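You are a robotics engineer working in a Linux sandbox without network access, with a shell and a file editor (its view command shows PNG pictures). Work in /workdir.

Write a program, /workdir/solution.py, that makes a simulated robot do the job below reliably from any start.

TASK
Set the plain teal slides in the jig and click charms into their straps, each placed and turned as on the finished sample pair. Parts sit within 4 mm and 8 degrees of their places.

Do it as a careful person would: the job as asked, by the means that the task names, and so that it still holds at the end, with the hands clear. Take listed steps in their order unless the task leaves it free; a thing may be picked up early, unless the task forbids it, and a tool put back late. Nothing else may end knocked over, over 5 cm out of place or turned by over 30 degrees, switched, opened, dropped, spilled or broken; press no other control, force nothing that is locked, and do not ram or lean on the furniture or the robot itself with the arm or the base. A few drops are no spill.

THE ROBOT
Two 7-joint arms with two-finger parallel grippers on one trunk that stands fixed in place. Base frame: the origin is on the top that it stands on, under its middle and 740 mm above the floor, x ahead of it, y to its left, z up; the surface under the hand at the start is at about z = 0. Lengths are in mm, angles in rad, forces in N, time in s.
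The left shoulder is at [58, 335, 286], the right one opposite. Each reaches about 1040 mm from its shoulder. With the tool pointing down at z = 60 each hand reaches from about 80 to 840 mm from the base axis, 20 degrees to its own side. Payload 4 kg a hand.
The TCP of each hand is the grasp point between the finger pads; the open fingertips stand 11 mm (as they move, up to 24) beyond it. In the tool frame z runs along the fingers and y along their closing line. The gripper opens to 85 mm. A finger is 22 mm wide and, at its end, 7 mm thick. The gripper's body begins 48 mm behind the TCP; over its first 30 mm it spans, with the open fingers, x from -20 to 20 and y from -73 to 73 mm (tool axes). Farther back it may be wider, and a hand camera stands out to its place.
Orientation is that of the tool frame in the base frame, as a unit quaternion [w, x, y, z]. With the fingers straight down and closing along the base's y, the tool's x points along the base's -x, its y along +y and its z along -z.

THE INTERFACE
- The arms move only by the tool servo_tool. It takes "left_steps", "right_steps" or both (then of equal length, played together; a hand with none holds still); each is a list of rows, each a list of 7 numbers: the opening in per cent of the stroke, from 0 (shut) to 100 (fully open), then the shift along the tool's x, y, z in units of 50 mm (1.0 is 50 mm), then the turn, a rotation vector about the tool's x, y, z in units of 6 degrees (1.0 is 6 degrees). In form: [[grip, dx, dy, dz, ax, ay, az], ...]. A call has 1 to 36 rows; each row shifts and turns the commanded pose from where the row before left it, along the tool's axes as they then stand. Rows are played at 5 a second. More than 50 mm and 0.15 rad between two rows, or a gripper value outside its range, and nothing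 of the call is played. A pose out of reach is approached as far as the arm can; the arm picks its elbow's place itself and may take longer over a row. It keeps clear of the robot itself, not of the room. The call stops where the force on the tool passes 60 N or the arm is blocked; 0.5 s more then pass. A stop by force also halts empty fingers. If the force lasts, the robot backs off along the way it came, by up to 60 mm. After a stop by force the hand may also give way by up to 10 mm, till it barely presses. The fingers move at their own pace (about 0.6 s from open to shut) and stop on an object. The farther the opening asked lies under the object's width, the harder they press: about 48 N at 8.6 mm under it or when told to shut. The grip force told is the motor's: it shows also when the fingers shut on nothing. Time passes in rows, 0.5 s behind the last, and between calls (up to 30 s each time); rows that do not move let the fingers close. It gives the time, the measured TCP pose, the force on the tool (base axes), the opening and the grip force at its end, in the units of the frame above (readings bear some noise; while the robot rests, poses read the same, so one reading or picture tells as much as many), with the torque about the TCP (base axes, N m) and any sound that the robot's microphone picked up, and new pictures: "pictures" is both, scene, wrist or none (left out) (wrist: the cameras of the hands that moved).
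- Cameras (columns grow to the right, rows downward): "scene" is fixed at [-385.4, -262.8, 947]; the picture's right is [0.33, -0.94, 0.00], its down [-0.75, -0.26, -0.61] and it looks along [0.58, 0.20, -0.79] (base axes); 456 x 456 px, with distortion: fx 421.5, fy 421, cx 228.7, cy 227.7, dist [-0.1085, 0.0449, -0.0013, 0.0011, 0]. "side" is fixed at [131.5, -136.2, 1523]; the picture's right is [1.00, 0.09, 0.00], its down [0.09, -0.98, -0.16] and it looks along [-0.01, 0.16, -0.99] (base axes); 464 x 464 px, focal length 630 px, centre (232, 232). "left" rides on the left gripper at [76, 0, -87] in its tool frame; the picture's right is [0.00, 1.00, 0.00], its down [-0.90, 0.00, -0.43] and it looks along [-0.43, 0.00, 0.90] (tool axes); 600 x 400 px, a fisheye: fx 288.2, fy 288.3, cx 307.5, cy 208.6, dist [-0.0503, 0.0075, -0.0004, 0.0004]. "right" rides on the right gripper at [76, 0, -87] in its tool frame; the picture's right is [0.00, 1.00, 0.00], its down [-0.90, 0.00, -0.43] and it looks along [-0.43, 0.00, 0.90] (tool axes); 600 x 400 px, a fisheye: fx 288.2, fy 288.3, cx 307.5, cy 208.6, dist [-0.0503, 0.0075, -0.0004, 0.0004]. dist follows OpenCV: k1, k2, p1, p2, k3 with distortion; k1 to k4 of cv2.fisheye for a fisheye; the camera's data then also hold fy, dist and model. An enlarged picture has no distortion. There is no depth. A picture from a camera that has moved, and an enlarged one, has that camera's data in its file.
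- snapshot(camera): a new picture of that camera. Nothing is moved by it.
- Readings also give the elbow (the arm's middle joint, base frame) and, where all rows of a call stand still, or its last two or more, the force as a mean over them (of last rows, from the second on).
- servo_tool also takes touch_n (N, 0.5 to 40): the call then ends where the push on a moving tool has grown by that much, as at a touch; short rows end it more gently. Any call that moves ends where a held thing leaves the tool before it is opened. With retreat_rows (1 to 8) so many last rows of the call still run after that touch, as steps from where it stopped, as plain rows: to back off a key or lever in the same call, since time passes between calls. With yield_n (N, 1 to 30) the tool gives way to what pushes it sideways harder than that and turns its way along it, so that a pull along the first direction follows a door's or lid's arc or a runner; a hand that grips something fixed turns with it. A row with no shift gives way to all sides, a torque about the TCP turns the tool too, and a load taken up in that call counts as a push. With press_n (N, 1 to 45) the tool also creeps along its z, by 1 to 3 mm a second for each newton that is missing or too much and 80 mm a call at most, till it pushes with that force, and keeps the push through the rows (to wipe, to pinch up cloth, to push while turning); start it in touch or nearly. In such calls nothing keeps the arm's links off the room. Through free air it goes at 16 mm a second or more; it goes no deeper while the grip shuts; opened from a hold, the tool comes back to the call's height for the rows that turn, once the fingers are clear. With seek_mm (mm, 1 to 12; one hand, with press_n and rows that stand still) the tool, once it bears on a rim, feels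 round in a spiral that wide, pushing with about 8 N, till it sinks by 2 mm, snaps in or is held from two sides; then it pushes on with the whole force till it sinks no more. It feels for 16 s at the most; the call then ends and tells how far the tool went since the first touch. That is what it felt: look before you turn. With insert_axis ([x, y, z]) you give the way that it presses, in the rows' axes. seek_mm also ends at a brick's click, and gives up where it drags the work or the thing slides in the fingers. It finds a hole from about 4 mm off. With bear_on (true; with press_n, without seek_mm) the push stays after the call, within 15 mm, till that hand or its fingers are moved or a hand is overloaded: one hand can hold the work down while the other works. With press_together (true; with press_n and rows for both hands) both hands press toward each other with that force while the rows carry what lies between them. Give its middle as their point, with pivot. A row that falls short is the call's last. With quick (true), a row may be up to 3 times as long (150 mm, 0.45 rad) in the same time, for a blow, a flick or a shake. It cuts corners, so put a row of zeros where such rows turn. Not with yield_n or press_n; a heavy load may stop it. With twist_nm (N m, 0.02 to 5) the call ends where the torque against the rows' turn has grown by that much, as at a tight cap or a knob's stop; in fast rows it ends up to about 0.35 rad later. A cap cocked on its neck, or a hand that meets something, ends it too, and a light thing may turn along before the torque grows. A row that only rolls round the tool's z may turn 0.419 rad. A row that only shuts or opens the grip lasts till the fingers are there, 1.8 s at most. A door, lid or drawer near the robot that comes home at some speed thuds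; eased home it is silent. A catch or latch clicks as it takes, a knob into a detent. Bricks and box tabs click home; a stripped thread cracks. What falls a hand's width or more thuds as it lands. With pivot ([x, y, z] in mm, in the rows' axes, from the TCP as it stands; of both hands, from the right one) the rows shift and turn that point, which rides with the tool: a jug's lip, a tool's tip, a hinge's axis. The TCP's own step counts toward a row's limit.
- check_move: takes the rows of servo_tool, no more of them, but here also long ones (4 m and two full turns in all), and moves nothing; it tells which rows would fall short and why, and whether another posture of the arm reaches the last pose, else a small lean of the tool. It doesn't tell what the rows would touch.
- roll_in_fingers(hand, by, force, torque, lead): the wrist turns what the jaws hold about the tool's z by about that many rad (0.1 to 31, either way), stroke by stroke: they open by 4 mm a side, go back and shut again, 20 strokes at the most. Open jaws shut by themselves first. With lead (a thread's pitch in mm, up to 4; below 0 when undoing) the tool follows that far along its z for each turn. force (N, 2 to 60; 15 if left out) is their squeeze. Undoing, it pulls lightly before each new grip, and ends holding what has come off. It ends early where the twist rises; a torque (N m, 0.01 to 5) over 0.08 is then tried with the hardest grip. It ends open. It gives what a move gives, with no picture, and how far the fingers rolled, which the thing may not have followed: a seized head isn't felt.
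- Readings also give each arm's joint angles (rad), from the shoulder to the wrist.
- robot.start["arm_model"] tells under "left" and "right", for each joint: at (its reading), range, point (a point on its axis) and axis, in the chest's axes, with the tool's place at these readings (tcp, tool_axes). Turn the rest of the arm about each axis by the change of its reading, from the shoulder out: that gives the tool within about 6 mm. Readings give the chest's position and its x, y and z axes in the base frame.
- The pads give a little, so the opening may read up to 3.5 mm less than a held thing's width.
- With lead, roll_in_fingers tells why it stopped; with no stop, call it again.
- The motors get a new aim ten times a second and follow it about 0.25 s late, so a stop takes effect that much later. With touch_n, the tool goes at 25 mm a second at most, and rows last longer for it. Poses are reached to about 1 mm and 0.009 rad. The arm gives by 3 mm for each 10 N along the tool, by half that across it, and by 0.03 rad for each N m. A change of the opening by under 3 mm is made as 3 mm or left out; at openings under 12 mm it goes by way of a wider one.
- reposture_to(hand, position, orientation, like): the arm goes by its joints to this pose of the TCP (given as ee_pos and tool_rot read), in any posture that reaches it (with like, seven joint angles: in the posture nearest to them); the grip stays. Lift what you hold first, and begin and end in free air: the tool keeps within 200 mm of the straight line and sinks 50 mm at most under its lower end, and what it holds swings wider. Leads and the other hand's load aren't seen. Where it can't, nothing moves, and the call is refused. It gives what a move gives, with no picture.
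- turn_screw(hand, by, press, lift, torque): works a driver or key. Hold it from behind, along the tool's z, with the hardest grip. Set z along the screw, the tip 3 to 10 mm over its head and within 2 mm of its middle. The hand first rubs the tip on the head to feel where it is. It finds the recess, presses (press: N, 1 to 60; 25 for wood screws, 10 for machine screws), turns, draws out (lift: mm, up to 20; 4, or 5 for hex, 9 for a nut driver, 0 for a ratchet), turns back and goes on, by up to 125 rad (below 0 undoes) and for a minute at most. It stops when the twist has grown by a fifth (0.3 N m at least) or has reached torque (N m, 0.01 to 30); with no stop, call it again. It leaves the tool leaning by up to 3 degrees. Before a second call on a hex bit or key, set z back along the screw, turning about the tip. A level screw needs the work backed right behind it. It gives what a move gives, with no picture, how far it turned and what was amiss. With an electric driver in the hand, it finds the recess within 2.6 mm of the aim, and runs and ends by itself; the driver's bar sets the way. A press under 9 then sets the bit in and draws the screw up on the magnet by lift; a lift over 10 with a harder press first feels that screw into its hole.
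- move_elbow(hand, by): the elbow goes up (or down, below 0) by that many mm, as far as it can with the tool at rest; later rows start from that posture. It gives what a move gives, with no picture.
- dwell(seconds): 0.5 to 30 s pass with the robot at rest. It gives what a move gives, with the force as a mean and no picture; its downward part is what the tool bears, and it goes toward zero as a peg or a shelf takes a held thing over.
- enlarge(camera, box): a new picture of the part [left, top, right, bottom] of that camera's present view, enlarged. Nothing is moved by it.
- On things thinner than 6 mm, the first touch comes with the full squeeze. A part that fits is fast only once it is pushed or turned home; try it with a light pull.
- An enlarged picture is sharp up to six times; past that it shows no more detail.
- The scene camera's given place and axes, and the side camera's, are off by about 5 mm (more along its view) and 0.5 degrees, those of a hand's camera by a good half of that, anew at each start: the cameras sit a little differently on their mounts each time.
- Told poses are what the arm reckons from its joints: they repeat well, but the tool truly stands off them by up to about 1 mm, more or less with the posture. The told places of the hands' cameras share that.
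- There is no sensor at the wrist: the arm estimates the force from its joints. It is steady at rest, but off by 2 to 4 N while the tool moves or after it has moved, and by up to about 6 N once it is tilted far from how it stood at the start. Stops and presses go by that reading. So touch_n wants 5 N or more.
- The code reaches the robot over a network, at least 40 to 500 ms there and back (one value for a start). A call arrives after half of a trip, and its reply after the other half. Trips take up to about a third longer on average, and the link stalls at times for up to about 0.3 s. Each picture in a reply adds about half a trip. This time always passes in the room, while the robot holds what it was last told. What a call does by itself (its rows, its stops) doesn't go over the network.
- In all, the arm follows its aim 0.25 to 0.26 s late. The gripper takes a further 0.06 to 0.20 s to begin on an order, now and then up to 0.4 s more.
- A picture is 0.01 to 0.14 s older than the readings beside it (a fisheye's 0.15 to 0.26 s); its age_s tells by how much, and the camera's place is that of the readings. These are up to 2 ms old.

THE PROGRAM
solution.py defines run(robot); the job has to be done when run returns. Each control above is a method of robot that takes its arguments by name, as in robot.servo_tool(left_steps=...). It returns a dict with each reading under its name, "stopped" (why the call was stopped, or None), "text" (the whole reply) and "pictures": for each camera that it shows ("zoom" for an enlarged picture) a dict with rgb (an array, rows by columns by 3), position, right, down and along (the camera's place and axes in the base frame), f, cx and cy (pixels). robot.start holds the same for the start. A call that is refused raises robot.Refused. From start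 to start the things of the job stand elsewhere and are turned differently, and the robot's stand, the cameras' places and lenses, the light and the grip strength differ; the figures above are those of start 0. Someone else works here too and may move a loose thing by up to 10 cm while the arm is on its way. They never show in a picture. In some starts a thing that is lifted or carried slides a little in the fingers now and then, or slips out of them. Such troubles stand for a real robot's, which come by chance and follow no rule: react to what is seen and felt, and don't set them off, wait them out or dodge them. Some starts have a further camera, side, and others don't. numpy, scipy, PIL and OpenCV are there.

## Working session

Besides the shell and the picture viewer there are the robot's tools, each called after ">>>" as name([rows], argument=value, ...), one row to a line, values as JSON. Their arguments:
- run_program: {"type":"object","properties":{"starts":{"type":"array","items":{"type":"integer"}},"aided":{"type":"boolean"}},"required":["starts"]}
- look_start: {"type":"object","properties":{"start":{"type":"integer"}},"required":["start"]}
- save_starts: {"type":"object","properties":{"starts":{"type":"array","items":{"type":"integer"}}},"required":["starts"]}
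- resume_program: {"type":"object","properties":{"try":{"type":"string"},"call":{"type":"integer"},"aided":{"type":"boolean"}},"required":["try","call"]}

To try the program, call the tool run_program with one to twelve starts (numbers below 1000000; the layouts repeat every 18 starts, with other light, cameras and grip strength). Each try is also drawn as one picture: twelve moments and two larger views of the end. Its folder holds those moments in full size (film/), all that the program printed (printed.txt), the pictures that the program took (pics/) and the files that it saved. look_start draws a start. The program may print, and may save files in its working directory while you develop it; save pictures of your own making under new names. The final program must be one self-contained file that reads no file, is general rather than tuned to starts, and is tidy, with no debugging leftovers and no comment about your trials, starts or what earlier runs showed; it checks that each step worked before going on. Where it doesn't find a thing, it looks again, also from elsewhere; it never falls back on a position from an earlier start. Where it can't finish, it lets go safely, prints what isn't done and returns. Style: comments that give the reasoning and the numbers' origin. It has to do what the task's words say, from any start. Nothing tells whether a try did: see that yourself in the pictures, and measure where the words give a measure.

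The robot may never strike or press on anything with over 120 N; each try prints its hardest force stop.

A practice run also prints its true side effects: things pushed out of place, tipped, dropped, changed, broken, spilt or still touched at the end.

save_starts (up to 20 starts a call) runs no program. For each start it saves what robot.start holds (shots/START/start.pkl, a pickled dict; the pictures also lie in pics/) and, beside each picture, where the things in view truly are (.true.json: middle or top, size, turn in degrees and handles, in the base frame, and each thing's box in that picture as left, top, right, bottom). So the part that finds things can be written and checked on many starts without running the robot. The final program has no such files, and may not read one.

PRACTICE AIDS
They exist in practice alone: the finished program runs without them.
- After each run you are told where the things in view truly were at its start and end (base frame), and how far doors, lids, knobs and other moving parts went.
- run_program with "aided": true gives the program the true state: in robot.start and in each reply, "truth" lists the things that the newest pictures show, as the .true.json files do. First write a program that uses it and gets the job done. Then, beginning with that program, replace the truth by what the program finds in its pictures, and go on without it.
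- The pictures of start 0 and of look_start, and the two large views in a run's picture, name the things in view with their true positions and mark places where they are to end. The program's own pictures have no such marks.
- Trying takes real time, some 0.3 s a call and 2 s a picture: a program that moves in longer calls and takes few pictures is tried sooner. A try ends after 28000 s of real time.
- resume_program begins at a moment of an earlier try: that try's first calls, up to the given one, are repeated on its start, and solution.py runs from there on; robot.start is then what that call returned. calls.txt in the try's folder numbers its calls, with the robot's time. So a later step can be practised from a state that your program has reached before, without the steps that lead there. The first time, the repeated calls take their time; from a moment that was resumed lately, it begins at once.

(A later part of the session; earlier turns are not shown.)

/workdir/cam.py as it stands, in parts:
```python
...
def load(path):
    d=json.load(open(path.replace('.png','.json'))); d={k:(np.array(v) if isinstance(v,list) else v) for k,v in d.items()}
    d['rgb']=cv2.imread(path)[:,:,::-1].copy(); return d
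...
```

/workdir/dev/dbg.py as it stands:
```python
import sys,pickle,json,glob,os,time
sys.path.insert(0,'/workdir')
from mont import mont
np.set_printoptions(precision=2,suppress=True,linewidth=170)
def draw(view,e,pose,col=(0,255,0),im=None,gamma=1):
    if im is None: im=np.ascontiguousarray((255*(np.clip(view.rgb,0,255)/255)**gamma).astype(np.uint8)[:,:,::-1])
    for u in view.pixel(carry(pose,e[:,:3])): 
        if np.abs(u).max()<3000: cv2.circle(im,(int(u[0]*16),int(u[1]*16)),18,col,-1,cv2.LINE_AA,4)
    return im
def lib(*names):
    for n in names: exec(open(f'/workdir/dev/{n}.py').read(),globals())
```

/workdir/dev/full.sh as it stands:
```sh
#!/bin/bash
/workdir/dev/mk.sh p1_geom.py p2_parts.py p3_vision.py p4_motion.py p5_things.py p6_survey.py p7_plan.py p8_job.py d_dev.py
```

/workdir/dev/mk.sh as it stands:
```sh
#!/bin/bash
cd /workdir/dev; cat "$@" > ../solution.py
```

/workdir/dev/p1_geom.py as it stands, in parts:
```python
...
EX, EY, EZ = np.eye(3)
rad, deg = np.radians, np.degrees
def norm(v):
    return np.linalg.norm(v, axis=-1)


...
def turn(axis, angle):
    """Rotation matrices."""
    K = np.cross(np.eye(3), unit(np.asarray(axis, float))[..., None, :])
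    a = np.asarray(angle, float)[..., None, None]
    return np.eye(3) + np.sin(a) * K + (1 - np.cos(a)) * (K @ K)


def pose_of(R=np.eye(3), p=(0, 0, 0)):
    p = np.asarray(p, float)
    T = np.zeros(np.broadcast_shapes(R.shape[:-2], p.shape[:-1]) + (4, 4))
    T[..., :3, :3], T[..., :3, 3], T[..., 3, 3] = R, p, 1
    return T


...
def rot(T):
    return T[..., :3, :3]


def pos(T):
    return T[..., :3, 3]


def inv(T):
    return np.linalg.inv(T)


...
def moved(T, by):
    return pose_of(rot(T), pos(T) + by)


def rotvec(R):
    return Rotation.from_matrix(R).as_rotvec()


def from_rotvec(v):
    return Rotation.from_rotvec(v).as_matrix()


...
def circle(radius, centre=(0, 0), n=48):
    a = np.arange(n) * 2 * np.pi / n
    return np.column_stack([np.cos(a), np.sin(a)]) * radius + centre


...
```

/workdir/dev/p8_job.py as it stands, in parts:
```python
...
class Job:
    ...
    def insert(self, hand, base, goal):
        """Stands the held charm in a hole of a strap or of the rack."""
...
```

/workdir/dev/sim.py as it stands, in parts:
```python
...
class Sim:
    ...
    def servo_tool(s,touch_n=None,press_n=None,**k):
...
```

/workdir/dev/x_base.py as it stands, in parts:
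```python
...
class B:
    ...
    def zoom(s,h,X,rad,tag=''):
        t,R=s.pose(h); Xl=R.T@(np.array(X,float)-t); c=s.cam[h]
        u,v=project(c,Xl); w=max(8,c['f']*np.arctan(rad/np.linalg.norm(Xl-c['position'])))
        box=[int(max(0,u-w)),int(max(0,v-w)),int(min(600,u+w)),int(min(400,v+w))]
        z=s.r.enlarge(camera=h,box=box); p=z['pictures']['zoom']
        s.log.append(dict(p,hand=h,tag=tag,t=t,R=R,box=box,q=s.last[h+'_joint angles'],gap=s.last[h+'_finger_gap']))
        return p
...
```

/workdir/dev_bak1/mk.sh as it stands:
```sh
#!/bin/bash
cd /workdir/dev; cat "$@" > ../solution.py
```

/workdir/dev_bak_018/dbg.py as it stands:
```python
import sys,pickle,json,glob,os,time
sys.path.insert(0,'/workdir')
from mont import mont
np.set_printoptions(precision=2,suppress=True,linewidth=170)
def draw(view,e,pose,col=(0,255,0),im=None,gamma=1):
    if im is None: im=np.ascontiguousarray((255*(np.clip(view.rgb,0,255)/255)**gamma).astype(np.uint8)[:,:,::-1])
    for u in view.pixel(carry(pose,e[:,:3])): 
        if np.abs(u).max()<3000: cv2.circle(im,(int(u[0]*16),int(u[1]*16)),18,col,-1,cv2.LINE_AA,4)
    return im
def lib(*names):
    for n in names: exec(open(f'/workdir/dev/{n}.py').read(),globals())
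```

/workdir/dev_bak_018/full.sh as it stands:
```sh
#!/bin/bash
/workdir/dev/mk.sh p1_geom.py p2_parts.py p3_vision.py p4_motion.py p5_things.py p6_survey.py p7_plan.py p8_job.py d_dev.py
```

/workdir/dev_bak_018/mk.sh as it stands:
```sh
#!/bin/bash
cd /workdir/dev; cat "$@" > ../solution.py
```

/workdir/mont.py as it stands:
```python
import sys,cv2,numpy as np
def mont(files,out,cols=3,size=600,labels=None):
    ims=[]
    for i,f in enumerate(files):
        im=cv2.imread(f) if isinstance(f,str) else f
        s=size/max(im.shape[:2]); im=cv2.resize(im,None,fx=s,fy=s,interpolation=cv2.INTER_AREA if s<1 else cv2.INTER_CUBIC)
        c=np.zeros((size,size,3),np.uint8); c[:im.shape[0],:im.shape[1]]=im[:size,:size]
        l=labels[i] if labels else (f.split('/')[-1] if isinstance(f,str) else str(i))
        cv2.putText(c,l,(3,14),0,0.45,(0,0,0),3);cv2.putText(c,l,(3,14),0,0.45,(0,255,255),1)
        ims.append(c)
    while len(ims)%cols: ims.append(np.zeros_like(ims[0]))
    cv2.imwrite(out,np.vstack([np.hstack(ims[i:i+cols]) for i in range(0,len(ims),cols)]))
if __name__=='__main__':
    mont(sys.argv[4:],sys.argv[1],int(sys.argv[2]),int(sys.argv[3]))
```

View /workdir/runs/021_start0/creep.png

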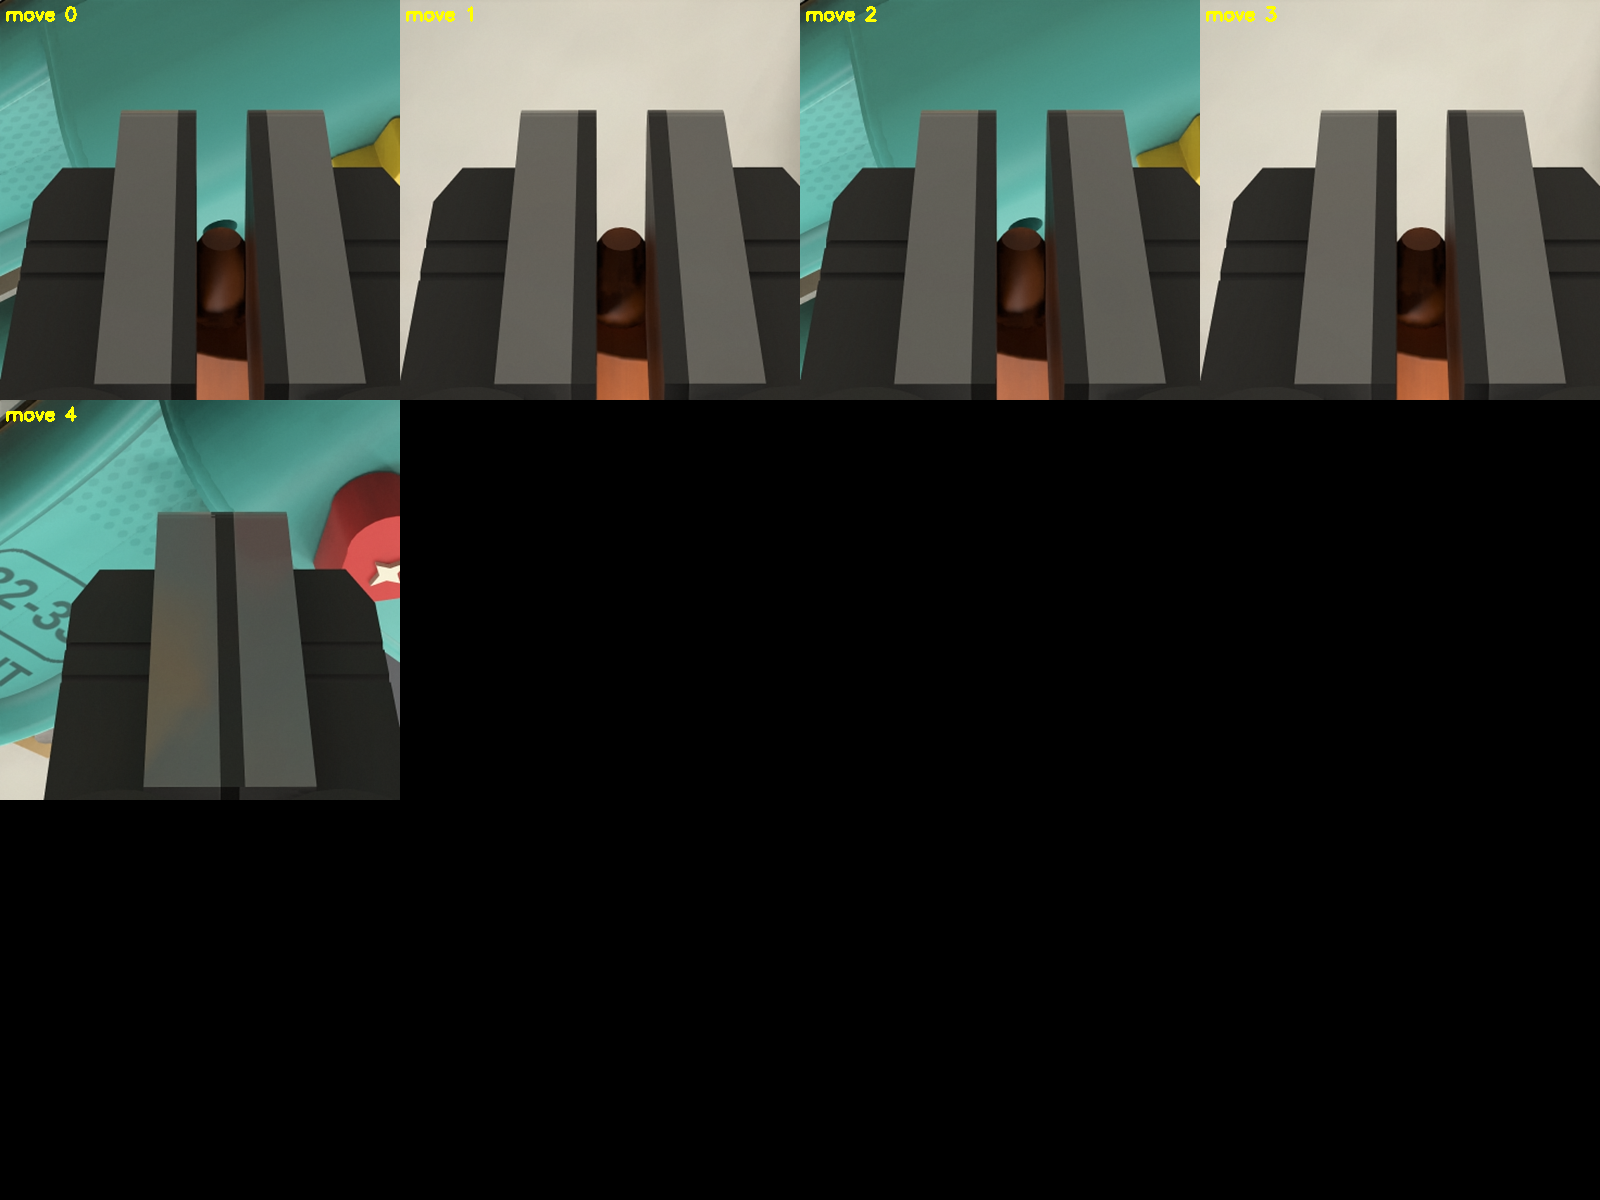

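```bash
cd /workdir && cat > dev/x9.py <<'EOF'

SQUEEZE, STEP, N, SEED = 4.5, 40, 24, 0

def run(robot):
    name = "left"
    st = robot.start
    g = 100 * SQUEEZE / 85
    T = pose_of(Rotation.from_quat(np.roll(st["left_tool_rot"], -1)).as_matrix(), st["left_ee_pos"])
    r = robot.servo_tool(left_steps=[[g, 0, 0, 0, 0, 0, 0]] * 4)
    print(r["clock"], r["left_ee_pos"], r[name + "_finger_gap"], r[name + "_gripper_force"], r["stopped"], flush=True)
    def go(T, G):
        off = inv(T) @ G
        n = int(np.ceil(max(norm(pos(off)) / STEP, norm(rotvec(rot(off))) / 0.125)))
        s = np.arange(n + 1)[:, None] / n
        P = pose_of(from_rotvec(s * rotvec(rot(G) @ rot(T).T)) @ rot(T), pos(T) + s * (pos(G) - pos(T)))
        steps = inv(P[:-1]) @ P[1:]
        rows = np.column_stack([np.full(n, g), pos(steps) / 50, deg(rotvec(rot(steps))) / 6]).tolist()
        r = robot.servo_tool(left_steps=rows + [[g] + [0] * 6])
        print(n, r["clock"], r["left_ee_pos"], r[name + "_finger_gap"], r[name + "_gripper_force"], r["stopped"], flush=True)
        return r
    A = moved(T, 120 * EZ)
    rng = np.random.default_rng(SEED)
    go(T, A)
    for k in range(N):
        if k % 2 == 0:
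            B = pose_of(turn(EX, -0.5) @ turn(EZ, 0.8) @ rot(A), (360, 240, 150) + rng.normal(0, 5, 3))
        r = go(A, B) if k % 2 == 0 else go(B, A)
        if r["stopped"]:
            break
EOF
dev/mk.sh p1_geom.py x9.py
```

```text
(no output)
```

>>> resume_program(try="019_start0", call=372)

```text
start 0: the program ran to its end; ended at 694 s after 3 calls; force stops 0; side effects: none; picture: runs/022_start0/film.png
truly, at the start (base frame, mm): plain teal left-foot slide middle [387.0, 458.0, 30.0], turned 146.0 degrees; plain teal right-foot slide middle [234.0, 222.0, 30.0], turned -100.0 degrees; star charm middle [66.0, -211.0, 9.0], turned -134.0 degrees; heart charm middle [291.0, -288.0, 8.0], turned -41.0 degrees; fish charm middle [163.0, -286.0, 7.0], turned -37.0 degrees; flower charm middle [457.0, -95.0, 9.0], turned 46.0 degrees; flower charm middle [351.0, -90.0, 9.0], turned -42.0 degrees; star charm middle [247.0, -239.0, 9.0], turned -37.0 degrees; heart charm middle [155.0, -52.0, 11.0], turned -153.0 degrees; fish charm middle [190.0, -90.0, 7.0], turned -72.0 degrees; sample sign middle [584.0, -175.0, 46.0], turned -90.0 degrees; cloud charm middle [415.0, -186.0, 15.0], turned -150.0 degrees; sandal strap middle [485.0, -520.0, 35.0], turned -95.0 degrees; finished left-foot sample middle [575.0, 98.0, 38.0], turned -90.0 degrees; leaf charm middle [365.0, -135.0, 15.0], turned -75.0 degrees; left-foot massage sole middle [315.0, -445.0, 15.0], turned -92.0 degrees
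truly, at the end (base frame, mm): plain teal left-foot slide middle [310.0, 99.0, 39.0], turned -90.0 degrees; plain teal right-foot slide middle [309.0, -7.0, 39.0], turned -91.0 degrees; star charm middle [360.0, -23.0, 70.0], turned -91.0 degrees; heart charm middle [360.0, 85.0, 70.0], turned -90.0 degrees; fish charm middle [163.0, -286.0, 7.0], turned -37.0 degrees; flower charm middle [324.0, 85.0, 70.0], turned 89.0 degrees; flower charm middle [360.0, 6.0, 70.0], turned -91.0 degrees; star charm middle [361.0, 115.0, 70.0], turned -19.0 degrees; heart charm middle [323.0, 7.0, 70.0], turned -90.0 degrees; fish charm middle [377.0, 186.0, 9.0], turned -1.0 degrees; finished left-foot sample middle [575.0, 98.0, 38.0], turned -90.0 degrees; finished right-foot sample middle [575.0, -8.0, 38.0], turned -90.0 degrees; leaf charm middle [365.0, -135.0, 15.0], turned -75.0 degrees; charm rack middle [315.0, -160.0, 7.0], turned -90.0 degrees; cloud charm middle [415.0, -186.0, 15.0], turned -150.0 degrees
687.7 [270.7, -325.4, 28.9] 5.9 46.0 None
3 689.3 [271.5, -325.5, 148.8] 5.9 45.8 None
15 693.7 [361.4, 239.5, 152.4] 3.9 0.0 stopped in row 16 (left hand): the held thing left the tool; the commanded pose is now the measured one
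```

```bash
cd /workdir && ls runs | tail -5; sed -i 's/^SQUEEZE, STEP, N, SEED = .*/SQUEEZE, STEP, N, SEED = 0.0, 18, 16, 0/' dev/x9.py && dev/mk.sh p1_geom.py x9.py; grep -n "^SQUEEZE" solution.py
```

```text
019_start5
019_start7
020_start0
021_start0
022_start0
129:SQUEEZE, STEP, N, SEED = 0.0, 18, 16, 0
```

>>> resume_program(try="019_start0", call=372)

```text
start 0: the program ran to its end; ended at 702 s after 4 calls; force stops 0; side effects: none; picture: runs/023_start0/film.png
truly, at the start (base frame, mm): plain teal left-foot slide middle [387.0, 458.0, 30.0], turned 146.0 degrees; plain teal right-foot slide middle [234.0, 222.0, 30.0], turned -100.0 degrees; star charm middle [66.0, -211.0, 9.0], turned -134.0 degrees; heart charm middle [291.0, -288.0, 8.0], turned -41.0 degrees; fish charm middle [163.0, -286.0, 7.0], turned -37.0 degrees; flower charm middle [457.0, -95.0, 9.0], turned 46.0 degrees; flower charm middle [351.0, -90.0, 9.0], turned -42.0 degrees; star charm middle [247.0, -239.0, 9.0], turned -37.0 degrees; heart charm middle [155.0, -52.0, 11.0], turned -153.0 degrees; fish charm middle [190.0, -90.0, 7.0], turned -72.0 degrees; sample sign middle [584.0, -175.0, 46.0], turned -90.0 degrees; cloud charm middle [415.0, -186.0, 15.0], turned -150.0 degrees; sandal strap middle [485.0, -520.0, 35.0], turned -95.0 degrees; finished left-foot sample middle [575.0, 98.0, 38.0], turned -90.0 degrees; leaf charm middle [365.0, -135.0, 15.0], turned -75.0 degrees; left-foot massage sole middle [315.0, -445.0, 15.0], turned -92.0 degrees
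truly, at the end (base frame, mm): plain teal left-foot slide middle [310.0, 99.0, 39.0], turned -90.0 degrees; plain teal right-foot slide middle [309.0, -7.0, 39.0], turned -91.0 degrees; star charm middle [360.0, -23.0, 70.0], turned -91.0 degrees; heart charm middle [360.0, 85.0, 70.0], turned -90.0 degrees; fish charm middle [163.0, -286.0, 7.0], turned -37.0 degrees; flower charm middle [324.0, 85.0, 70.0], turned 89.0 degrees; flower charm middle [360.0, 6.0, 70.0], turned -91.0 degrees; star charm middle [361.0, 115.0, 70.0], turned -19.0 degrees; heart charm middle [323.0, 7.0, 70.0], turned -90.0 degrees; fish charm middle [154.0, -78.0, 7.0], turned -3.0 degrees; leaf charm middle [365.0, -135.0, 15.0], turned -75.0 degrees; charm rack middle [315.0, -160.0, 7.0], turned -90.0 degrees; cloud charm middle [415.0, -186.0, 15.0], turned -150.0 degrees; finished right-foot sample middle [575.0, -8.0, 38.0], turned -90.0 degrees; finished left-foot sample middle [575.0, 98.0, 38.0], turned -90.0 degrees; sample sign middle [584.0, -175.0, 46.0], turned -90.0 degrees
687.9 [270.7, -325.3, 28.8] 5.9 46.1 None
7 690.3 [271.2, -325.4, 148.0] 5.9 45.9 None
32 697.8 [360.4, 239.3, 153.0] 5.9 46.0 None
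32 701.5 [321.1, -13.1, 150.3] 0.0 38.3 stopped in row 15 (left hand): the held thing left the tool; the commanded pose is now the measured one
```

```bash
cd /workdir; dev/full.sh; head -150 runs/019_start14/printed.txt | cut -c1-170; cat dev/w.py dev/rv.py
```

```text
  10    17 inspect left [330.   0.   0.] 400
  13    20 inspect left [312. -56.   9.] 196
  13    20 flat [310.  -54.6  -0. ] 0.0 [0.97, 0.56, 0.26, 0.24]
  16    25 inspect left [248. 136.  30.] 141
  16    25 flat [247.8 135.6  -0. ] 8.1 [0.77, 0.38, 0.35, 0.31]
  16    25 slide -1 False [247.8 135.6  -0. ] 8.13
  19    30 inspect left [260. 348.  30.] 141
  19    30 flat [258.5 349.6  -0. ] 134.8 [0.79, 0.35, 0.31, 0.25]
  19    30 slide 1 False [258.5 349.6  -0. ] 134.8
  22    35 inspect left [ 576. -108.   30.] 141
  22    35 flat [ 573.9 -108.8   -0. ] -0.5 [0.53, 0.4, 0.38, 0.36]
  22    35 slide -1 True [ 573.9 -108.8   -0. ] -0.51
  25    39 inspect left [576.  -4.  30.] 141
  25    39 flat [574.5  -1.6   0. ] 0.3 [0.59, 0.39, 0.35, 0.33]
  25    39 slide 1 True [574.5  -1.6   0. ] 0.31
  28    47 inspect left [ 316. -256.   14.] 164
  28    47 flat [ 315.1 -259.5   -0. ] -0.0 [0.9, 0.9, 0.19, 0.18]
  33    61 inspect right [ 580. -276.   68.] 140
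  36    66 inspect right [ 580. -276.   68.] 140
  36    66 sign [ 580.  -276.    68.     1.5    0.5] [ 580.  -276.    68.     1.6    0.8] 0.0127192605
  42    73 sample fish charm 0.74 [ 590.1 -124.1   62.9] -90.2
  42    73 sample heart charm 0.76 [590.2 -94.4  63.1] -89.9
  42    73 sample star charm 0.77 [ 626.2 -124.2   62.9] -161.5
  42    73 sample flower charm 0.71 [626.2 -94.5  63.1] -89.7
  48    84 sample flower charm 0.74 [590.3 -18.   63.4] -30.4
  48    84 sample fish charm 0.72 [590.3  11.9  63.7] -90.4
  48    84 sample heart charm 0.76 [626.4 -17.8  63.7] -89.9
  48    84 sample star charm 0.68 [626.7  11.8  63.2] -89.3
  54    95 charm heart [ 508. -262.   10.] 0.9 [ 504.5 -258.4    7.8] [ 0.6 -0.3  0.7]
  62   113 charm heart [ 128. -118.   10.] 0.45 [ 125.5 -114.7    7.2] [ 0.9 -0.5  0. ]
  70   137 charm heart [ 678. -154.   10.] 0.24 [ 664.  -139.5    9.9] [ 0.4 -0.7  0.5]
  73   150 inspect right [400   0   0] 200
  76   155 inspect right [110   0   0] 200
  82   163 charm heart [ 508. -246.   10.] 0.19 [ 503.5 -251.5   18.2] [-0.5  0.9 -0. ]
  85   176 inspect right [ 400 -300    0] 200
  88   180 inspect right [ 110 -300    0] 200
  94   188 charm heart [ 496. -260.   10.] 0.18 [ 489.3 -262.6   10.4] [1.  0.2 0.1]
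  99   206 inspect left [400 300   0] 200
 108   219 charm heart [ 682. -168.   10.] 0.32 [ 684.4 -162.2   13.8] [ 0. -1.  0.]
 111   231 inspect right [690   0   0] 200
 114   238 inspect right [110 300   0] 200
 121   255 charm heart [ 372. -660.   10.] 0.26 [ 371.3 -667.3    8.8] [0.2 0.2 1. ]
 124   268 inspect right [ 690 -300    0] 200
 129   276 inspect left [690 300   0] 200
 136   287 charm heart [ 130. -122.   10.] 0.82 [ 123.6 -116.8    9.6] [ 0.9 -0.5 -0. ]
 145   315 charm flower [ 192. -362.   12.] 0.46 [ 193.3 -360.8    6.5] [-0.   0.1  1. ]
 151   328 charm flower [ 66. -64.  12.] 0.39 [ 69.3 -61.5  10.6] [-0.2  0.3 -0.9]
 157   340 charm flower [350. 326.  12.] 0.17 [339.5 327.    9.7] [-0.7 -0.7  0. ]
 163   351 charm flower [422.7  -3.3  20. ] 0.26 [415.   -7.5  17.8] [ 0.9 -0.   0.4]
 169   363 charm flower [ 338. -190.   12.] 0.5 [ 332.3 -192.8   21.9] [-0.  -1.   0.1]
 177   381 charm flower [ 422.7 -105.5   20. ] 0.22 [ 423.4 -102.5   13.4] [ 0.9  0.  -0.4]
 183   391 charm flower [ 450. -122.   12.] 0.27 [ 432.3 -115.5   19.5] [ 1.  -0.  -0.1]
 191   409 charm flower [ 394. -626.   12.] 0.44 [ 388.9 -612.    11.3] [-0.  -1.   0.2]
 197   422 charm flower [ 324. -662.   12.] 0.24 [ 324.1 -664.     8.6] [0.3 0.2 0.9]
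 204   436 charm flower [ 78. -42.  12.] 0.32 [ 67.2 -57.2   8.5] [-0.  0.  1.]
 211   452 charm flower [ 192. -362.   12.] 0.71 [ 193.4 -359.6    8.3] [-0. -0.  1.]
 217   468 charm star [ 380. -358.   10.] 0.97 [ 380.5 -356.6    9.5] [-0. -0.  1.]
 223   479 charm star [ 122. -260.   10.] 0.99 [ 123.7 -259.2    9.8] [-0. -0.  1.]
 229   490 charm fish [ 318. -192.   10.] 0.83 [ 315.  -193.2    9.7] [ 0.  0. -1.]
 235   497 charm fish [ 398. -186.   10.] 0.82 [ 394.6 -189.5    8. ] [ 0.4  0.9 -0. ]
 235   497 take right slide right -0.13 lean 0.0 width 78.0
 239   505 refit right slide [ 1.4 -0.2 -0.3] [-0.7 -0.3 -0.3] 0.93 174
 242   512 shut 0.4 51.1
 243   514   > servo_tool stopped in row 4 (right hand): the held thing left the tool; the commanded pose is now the measured one []
Setback: something slipped out of the right hand.
 249   522 inspect right [248.3 134.4   0. ] 170
 252   526 inspect right [252. 140.  30.] 141
 252   526 flat [251.1 136.9  -0. ] 8.1 [0.76, 0.38, 0.26, 0.24]
 252   526 slide -1 False [251.1 136.9  -0. ] 8.08
 252   526 take right slide right -0.33 lean 0.0 width 78.0
 257   536 refit right slide [ 1.5 -0.3 -0.1] [ 0.1 -0.1 -0.2] 0.95 174
 260   542 shut 0.62 53.2
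 261   544   > servo_tool stopped in row 4 (right hand): the held thing left the tool; the commanded pose is now the measured one []
Setback: something slipped out of the right hand.
 267   552 inspect right [252.5 136.6   0. ] 170
 270   555 inspect right [260. 136.  30.] 141
 270   555 flat [256.6 139.1  -0. ] 8.4 [0.81, 0.37, 0.37, 0.3]
 270   555 slide -1 False [256.6 139.1  -0. ] 8.43
 270   555 take right slide right -0.31 lean 8.0 width 78.0
 274   560 refit right slide [-0.1  0.5 -0.5] [ 0.6  0.  -0.2] 0.91 177
 277   568 shut 0.24 54.5
 281   572 refit right slide [0.6 0.9 1.4] [ 0.4 -0.   0. ] 0.86 188
 283   577 seat short 1.25
 286   580 refit right slide [-0.9 -0.3  0.6] [ 0.8 -0.3 -0.3] 0.93 175
 292   586 seated [-0.5 -0.2  0.3] [ 1.8  1.2 -0.3] 0.67
 292   586 take left slide right -0.51 lean 11.0 width 78.0
 297   598 refit left slide [0.7 0.  0.1] [-0.5  0.7 -0.1] 0.89 178
 300   605 shut 0.88 64.0
 305   614 refit left slide [-0.2  0.7 -0.1] [0.9 0.6 0. ] 0.84 165
 307   618 seat short 1.74
 310   622 refit left slide [ 1.2 -1.1  1.2] [ 0.7 -0.2  0.3] 0.94 175
 316   628 seated [ 1.1 -0.8  0.5] [ 0.8 -0.6  0.3] 0.7
 316   628 ===== the heart charm on the right slide
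 316   628 plan: handover to right slide
 316   628 take heart charm left 0.88 lean 0.0 width 6.0
 322   644 refit heart charm [ 0.1 -0.9  0.2] [-0.2 -0.1  0.1] 0.86 101
 325   650 shut 1.48 6.0
 330   664 take heart charm right 1.88 lean 45.0 width 21.4
 335   673 refit heart charm [-1.6 -2.3  2.2] [-3.1 18.6 14. ] 0.54 125
 338   680 shut 0.54 21.2
 345   694 refit heart charm [-0.3 -0.4  0.4] [ 6.3  4.6 -4.3] 0.41 116
 346   694 refit right slide [-0.3 -0.7 -0.1] [-0.2  0.1  0.2] 0.86 108
 348   699 insert short 9.04 [-0.7  0.9  2.3]
Setback: the heart charm missed its hole.
 357   714 inspect right [319.5 150.4   0. ] 170
 363   720 charm heart [326. 136.  10.] 0.96 [322.7 138.2   8.3] [ 0.4 -0.9  0. ]
 363   720 plan: handover to right slide
 363   720 take heart charm right 0.68 lean 0.0 width 6.0
 367   728 refit heart charm [-0.1  0.1 -0. ] [-0.3  0.5 -0. ] 0.87 105
 370   735 shut 0.38 6.0
 373   743 take heart charm left 1.79 lean 45.0 width 21.4
 378   750 refit heart charm [-1.9  0.8 -1.2] [ 2.2 -0.   0.2] 0.95 150
 381   757 shut 0.22 21.2
 391   781 refit heart charm [0.8 0.8 0.4] [ 0.4 -0.4  0. ] 0.78 111
 392   781 refit right slide [0.3 1.5 0. ] [-0.5 -0.   0.2] 0.91 171
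 394   786 insert short 1.23 [ 0.6 -0.1  3.2]
 397   790 refit heart charm [ 0.3 -0.4 -0.2] [ 0.6 -0.4 -0.2] 0.92 152
 397   790 offset 1.1 0.7
 403   801   > servo_tool None ['heard: snap']
 403   801 press 20 [-0.  -0.3 -2.2] [-4.6  6.4 20.4] 1
 404   804 ===== the heart charm on the left slide
 404   804 plan: relocate
 404   804 take heart charm right 1.38 lean 0.0 width 23.7
 411   824 refit heart charm [-0.9  0.4  0.2] [-0.2  0.   0.4] 0.93 148
 414   830 shut 0.66 19.6
 426   854 inspect left [381.6 181.8   0. ] 170
 432   862 charm heart [386. 190.  10.] 0.77 [383.  185.8   6.1] [0.3 0.6 0.7]
 432   862 plan: direct to left slide
 432   862 take heart charm left 0.76 lean 45.0 width 23.0
 437   881 refit heart charm [-0.4  0.5 -0.1] [ 0.1 -0.5  0.4] 0.89 149
 440   888 shut 1.13 22.4
 444   894 refit heart charm [-0.8  1.6  0.1] [-0.6 -0.1  1.1] 0.83 129
 445   894 refit left slide [-0.2  0.6 -0.8] [ 0.  -0.1  0.2] 0.35 132
Setback: the hole is not where it was.
 454   910 inspect left [350.3 151.2   0. ] 170
 460   919 charm heart [352. 154.  10.] 0.76 [351.1 151.1   7.1] [-0.1  0.   1. ]
 460   919 plan: direct to left slide
 460   919 take heart charm right 1.74 lean 5.0 width 20.5
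 466   943 refit heart charm [ 0.5 -2.2  2.5] [-16.  -16.5   1.2] 0.53 112
 469   950 shut 0.89 20.4
 473   954 refit heart charm [ 1.2 -0.4  0.7] [-10.2  -5.8  -3.5] 0.36 136
 474   954 refit left slide [ 0.5  0.5 -0.3] [0.1 0.1 0. ] 0.81 157
 476   959 insert short 8.0 [-1.   0.7  2.3]
Setback: the heart charm missed its hole.
 485   974 inspect right [349.3 151.    0. ] 170
 491   980 charm heart [354. 156.  10.] 0.9 [349.8 155.8   7.4] [ 0.7 -0.   0.7]
 491   980 plan: direct to left slide
 491   980 take heart charm left 0.08 lean 0.0 width 23.0
 497   996 refit heart charm [-0.5  2.3 -0.2] [-0.  -0.4  0.2] 1.0 130
 500  1002 shut 1.02 22.4
"""python dev/w.py runs/X cols size first_call last_call [step]: montage of kept views, with fitted edges"""
import sys,pickle,cv2,numpy as np
sys.path.insert(0,'/workdir')
from mont import mont
vs=pickle.load(open(sys.argv[1]+'/views.pkl','rb')); a,b=int(sys.argv[4]),int(sys.argv[5])
by={}
for v in vs:
    if a<=v['call']<=b: by[v['call']]=v
ims=[];tags=[]
for c,v in by.items():
    im=np.ascontiguousarray(cv2.imdecode(v['rgb'],1)[:,:,::-1])
    if v['e'] is not None and len(v['e']):
        P=v['e'][:,:3]@v['pose'][:3,:3].T+v['pose'][:3,3]; L=(P-v['cam'][:3,3])@v['cam'][:3,:3]
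        for u in L[:,:2]/L[:,2:]*v['f']+v['c']:
            if np.abs(u).max()<3000: cv2.circle(im,(int(u[0]*16),int(u[1]*16)),22,(255,0,255),-1,cv2.LINE_AA,4)
    ims.append(im); tags.append(str(c))
mont(ims,'/tmp/a.png',int(sys.argv[2]),int(sys.argv[3]),tags)
def run_views(path):
    out={}
    for v in pickle.load(open(path+'/views.pkl','rb')):
        w=View.__new__(View); w.rgb=cv2.imdecode(v['rgb'],1).astype(np.float32); w.f,w.centre,w.pose=v['f'],v['c'],v['cam']; out[v['call']]=w
    return out
```

```bash
cd /workdir && python3 - <<'EOF'
import sys,pickle,cv2,numpy as np
sys.path.insert(0,'/workdir')
from mont import mont
vs=pickle.load(open('runs/019_start14/views.pkl','rb'))
by={v['call']:v for v in vs}
calls=[c for c in by if c in (57,58,59,60,61,62,133,134,135,136,141,142,143,144,145,148,151,208,209,210,211,335,345,466,473,445,611)]
ims=[];tags=[]
for c in calls:
    v=by[c]
    im=np.ascontiguousarray(cv2.imdecode(v['rgb'],1)[:,:,::-1])
    if v['e'] is not None and len(v['e']):
        P=v['e'][:,:3]@v['pose'][:3,:3].T+v['pose'][:3,3]; L=(P-v['cam'][:3,3])@v['cam'][:3,:3]
        for u in L[:,:2]/L[:,2:]*v['f']+v['c']:
            if np.abs(u).max()<3000: cv2.circle(im,(int(u[0]*16),int(u[1]*16)),22,(255,0,255),-1,cv2.LINE_AA,4)
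    ims.append(im); tags.append(str(c))
mont(ims,'/tmp/a.png',4,400,tags)
print(calls)
EOF
ls runs/019_start14/pics | head -12
```

```text
[59, 62, 133, 136, 141, 145, 148, 151, 211, 335, 345, 445, 466, 473, 611]
000_left.json
000_left.png
000_right.json
000_right.png
000_scene.json
000_scene.png
000_side.json
000_side.png
001_left.json
001_left.png
002_right.json
002_right.png
```

View /tmp/a.png

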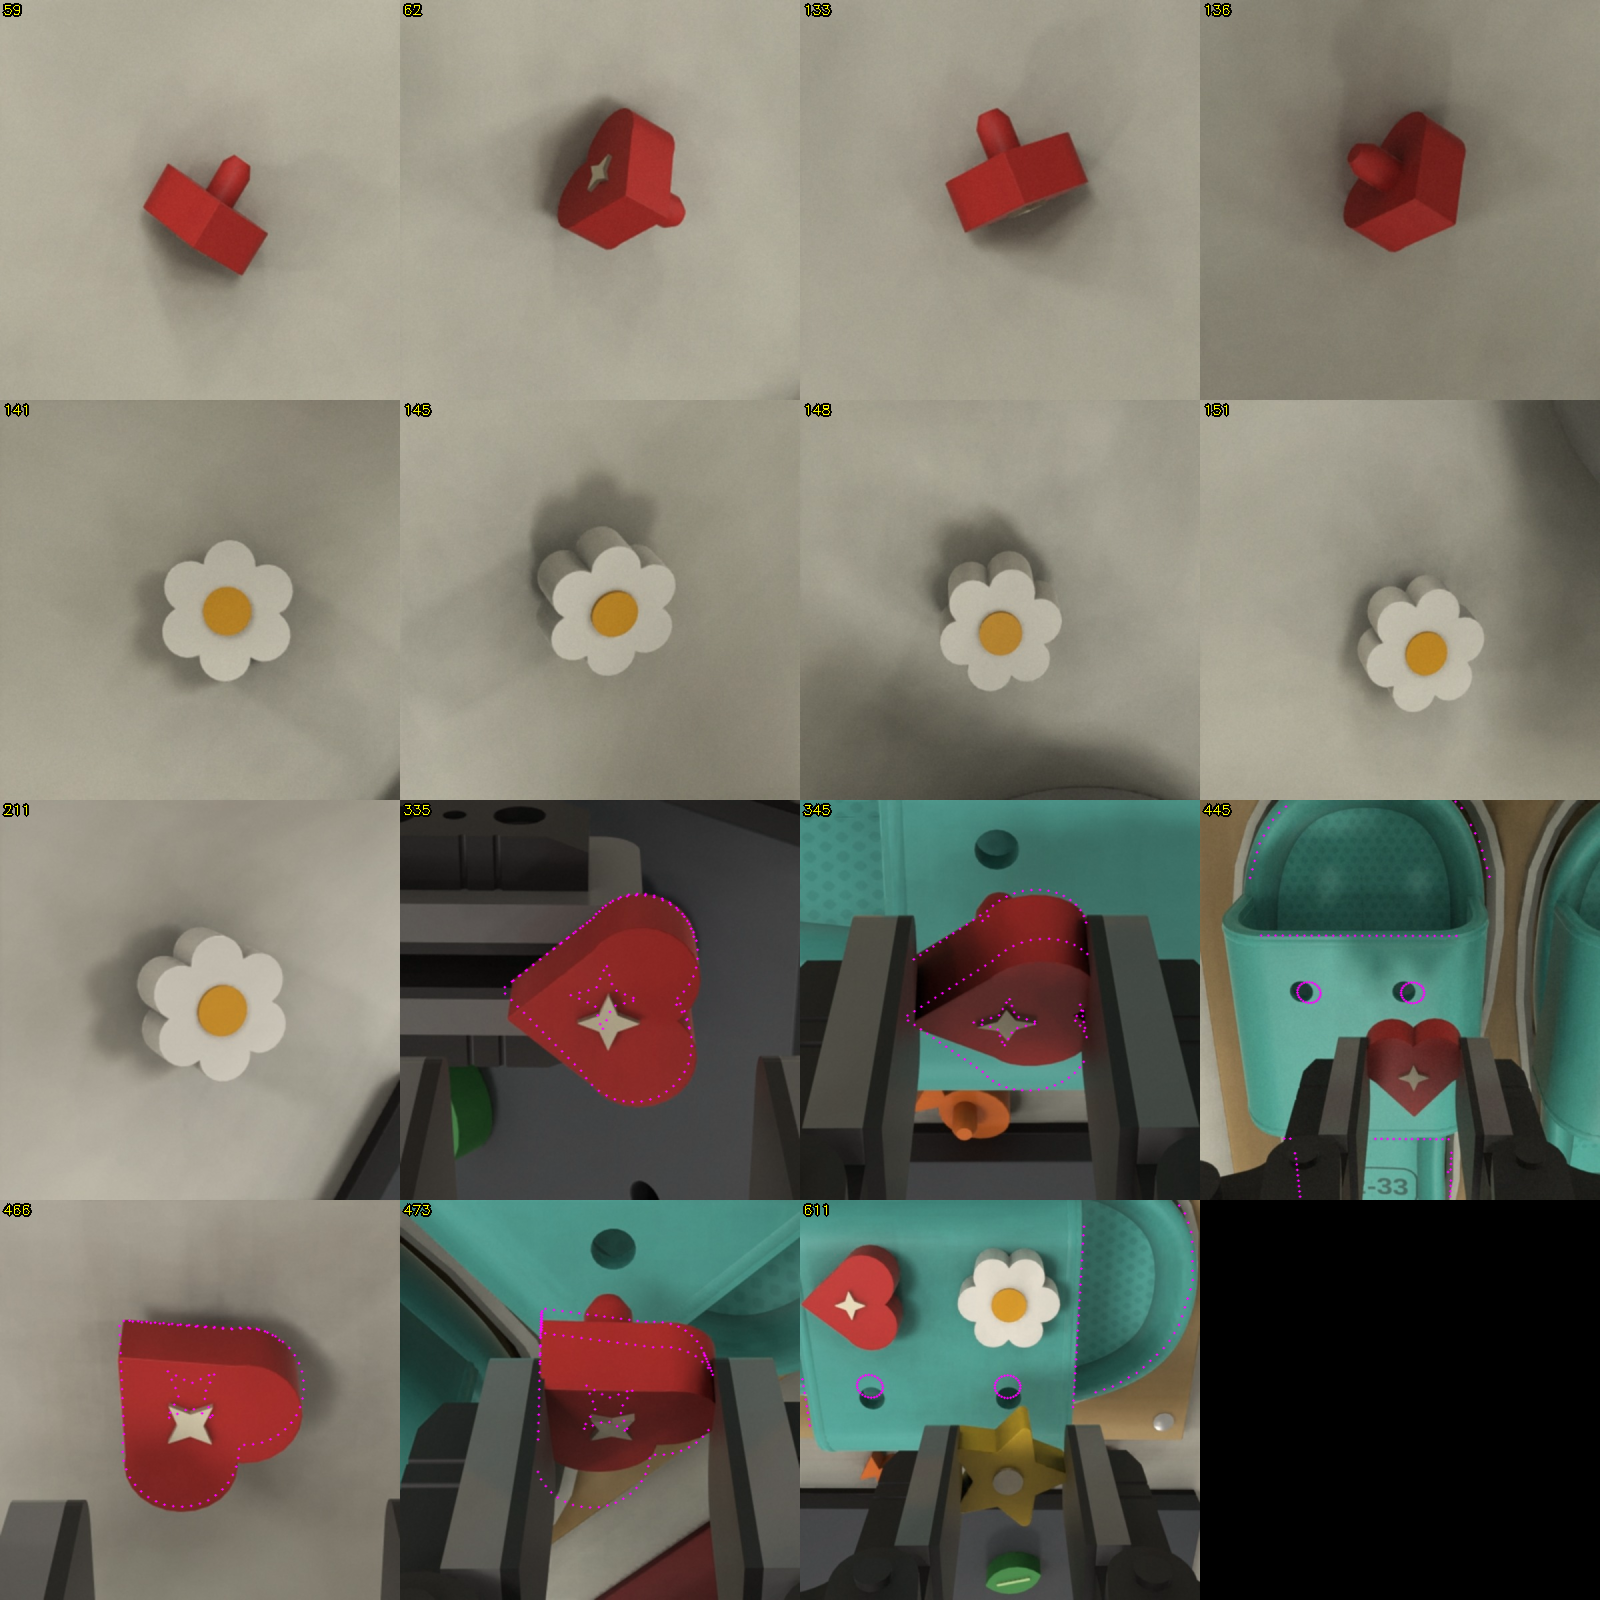

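```bash
cd /workdir && head -12 runs/019_start14/calls.txt; ls runs/019_start14/pics | sed -n 12,30p; cat runs/019_start14/pics/$(ls runs/019_start14/pics | grep zoom | head -1); cat dev/h.py | head -60
```

```text
1 0.2 s snapshot
2 0.8 s snapshot
3 1.5 s check_move
4 4.7 s servo_tool
5 10.7 s reposture_to
6 11.1 s enlarge
7 12.3 s enlarge
8 13.6 s check_move
9 16.9 s servo_tool
10 17.2 s enlarge
11 18.6 s check_move
12 20.1 s servo_tool
002_right.png
007_zoom.json
007_zoom.png
008_zoom.json
008_zoom.png
012_zoom.json
012_zoom.png
015_zoom.json
015_zoom.png
019_zoom.json
019_zoom.png
023_zoom.json
023_zoom.png
027_zoom.json
027_zoom.png
030_zoom.json
030_zoom.png
034_zoom.json
034_zoom.png
{"position": [477.2, 259.7, 688.5], "right": [-0.8014, 0.4186, -0.4272], "down": [0.1318, 0.8202, 0.5567], "along": [0.5834, 0.3898, -0.7125], "f": 450.1, "cx": 306.7, "cy": 143.7, "age_s": 0.182}exec(open('/workdir/dev/p1_geom.py').read()); exec(open('/workdir/dev/dbg.py').read()); lib('p2_parts','p3_vision','p4_motion')
def logs(pat='*'):
    for f in sorted(glob.glob(f'/workdir/data/log_{pat}.pkl')): yield f.split('log_')[-1][:-4],pickle.load(open(f,'rb'))
def V(v): return View(v['pic'],v['pose'])
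def groups(d,word='charm'):
    g={}
    for v in d['views']:
        if word in v['tag']: g.setdefault((v['tag'].split()[0],tuple(v['p']),v['hand']),[]).append(v)
    return g
def flat(view,T,xr,yr,res):
    X=grid(np.arange(yr[1],yr[0],-res),np.arange(xr[0],xr[1],res))[:,::-1].reshape(-1,len(np.arange(xr[0],xr[1],res)),2)
    P=np.dstack([X,np.zeros(X.shape[:2])])@rot(T).T+pos(T)
    return view.colours(P),view.shows(P)
def gridded(im,xr,yr,res,step=10):
    im=np.ascontiguousarray(np.clip(im,0,255).astype(np.uint8)[:,:,::-1])
    for a in range(-500,500,step):
        x=int(round((a-xr[0])/res)); y=int(round((yr[1]-a)/res))
        if 0<=x<im.shape[1]: im[::4,x]=(255,0,255); cv2.putText(im,str(a),(x+2,12),0,.35,(0,0,255))
        if 0<=y<im.shape[0]: im[y,::4]=(255,0,255); cv2.putText(im,str(a),(2,y-2),0,.35,(0,0,255))
    return im
```

```bash
cd /workdir && cat dev/dbg.py; ls data shots | head -60; for s in 14 0; do for f in $(ls runs/019_start$s/pics | grep -E "zoom.json" | head -2) 002_right.json 001_left.json; do cat runs/019_start$s/pics/$f; echo; done; done
```

```text
import sys,pickle,json,glob,os,time
sys.path.insert(0,'/workdir')
from mont import mont
np.set_printoptions(precision=2,suppress=True,linewidth=170)
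def draw(view,e,pose,col=(0,255,0),im=None,gamma=1):
    if im is None: im=np.ascontiguousarray((255*(np.clip(view.rgb,0,255)/255)**gamma).astype(np.uint8)[:,:,::-1])
    for u in view.pixel(carry(pose,e[:,:3])): 
        if np.abs(u).max()<3000: cv2.circle(im,(int(u[0]*16),int(u[1]*16)),18,col,-1,cv2.LINE_AA,4)
    return im
def lib(*names):
    for n in names: exec(open(f'/workdir/dev/{n}.py').read(),globals())
data:
closeups.pkl
log_006_start13.pkl
log_006_start2.pkl
log_007_start1.pkl
log_007_start10.pkl
log_007_start12.pkl
log_007_start14.pkl
log_007_start15.pkl
log_007_start17.pkl
log_007_start7.pkl
log_007_start9.pkl
poses.pkl
truth.pkl

shots:
0
1
10
11
12
13
14
15
16
17
2
3
4
5
6
7
8
9
{"position": [477.2, 259.7, 688.5], "right": [-0.8014, 0.4186, -0.4272], "down": [0.1318, 0.8202, 0.5567], "along": [0.5834, 0.3898, -0.7125], "f": 450.1, "cx": 306.7, "cy": 143.7, "age_s": 0.182}
{"position": [476.9, -260.1, 689.4], "right": [0.8002, 0.4186, 0.4295], "down": [0.1329, -0.8221, 0.5537], "along": [0.5848, -0.386, -0.7135], "f": 452.3, "cx": 302.6, "cy": 142.7, "age_s": 0.213}
{"position": [325.2, -366.8, 422.5], "right": [0.0024, 1.0, -0.0005], "down": [0.9023, -0.0019, 0.4311], "along": [0.4311, -0.0015, -0.9023], "f": 288.2, "cx": 307.5, "cy": 208.6, "fy": 288.3, "dist": [-0.0503, 0.0075, -0.0004, 0.0004], "model": "fisheye", "age_s": 0.236}
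{"position": [466.7, 27.9, 398.0], "right": [-0.0008, 1.0, 0.0025], "down": [0.9029, -0.0003, 0.4298], "along": [0.4298, 0.0026, -0.9029], "f": 288.2, "cx": 307.5, "cy": 208.6, "fy": 288.3, "dist": [-0.0503, 0.0075, -0.0004, 0.0004], "model": "fisheye", "age_s": 0.192}
{"position": [478.2, 259.1, 689.6], "right": [-0.8026, 0.4152, -0.4283], "down": [0.1309, 0.823, 0.5527], "along": [0.582, 0.3876, -0.7149], "f": 452.3, "cx": 299.8, "cy": 144.1, "age_s": 0.242}
{"position": [477.6, -258.9, 689.2], "right": [0.803, 0.4148, 0.4279], "down": [0.1269, -0.8206, 0.5572], "along": [0.5822, -0.3932, -0.7117], "f": 450.2, "cx": 301.2, "cy": 144.5, "age_s": 0.193}
{"position": [421.6, -313.1, 390.6], "right": [0.0014, 1.0, 0.0006], "down": [0.9021, -0.0014, 0.4315], "along": [0.4315, -0.0001, -0.9021], "f": 288.2, "cx": 307.5, "cy": 208.6, "fy": 288.3, "dist": [-0.0503, 0.0075, -0.0004, 0.0004], "model": "fisheye", "age_s": 0.172}
{"position": [347.9, 178.0, 398.0], "right": [-0.0004, 1.0, -0.0014], "down": [0.9032, 0.0009, 0.4291], "along": [0.4291, -0.0011, -0.9032], "f": 288.2, "cx": 307.5, "cy": 208.6, "fy": 288.3, "dist": [-0.0503, 0.0075, -0.0004, 0.0004], "model": "fisheye", "age_s": 0.236}
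```

```bash
cd /workdir && python3 - <<'EOF'
import sys,cv2,glob,numpy as np
sys.path.insert(0,'/workdir')
from mont import mont
ims=[];tags=[]
for s in (14,0,12):
    for f in sorted(glob.glob(f'runs/019_start{s}/pics/*zoom.png'))[:2]:
        ims.append(cv2.imread(f)); tags.append(f[5:]); print(f,ims[-1].shape)
mont(ims,'/tmp/a.png',2,700,tags)
EOF
```

```text
runs/019_start14/pics/007_zoom.png (600, 600, 3)
runs/019_start14/pics/008_zoom.png (600, 600, 3)
runs/019_start0/pics/010_zoom.png (600, 600, 3)
runs/019_start0/pics/011_zoom.png (600, 600, 3)
runs/019_start12/pics/008_zoom.png (600, 600, 3)
runs/019_start12/pics/009_zoom.png (600, 600, 3)
```

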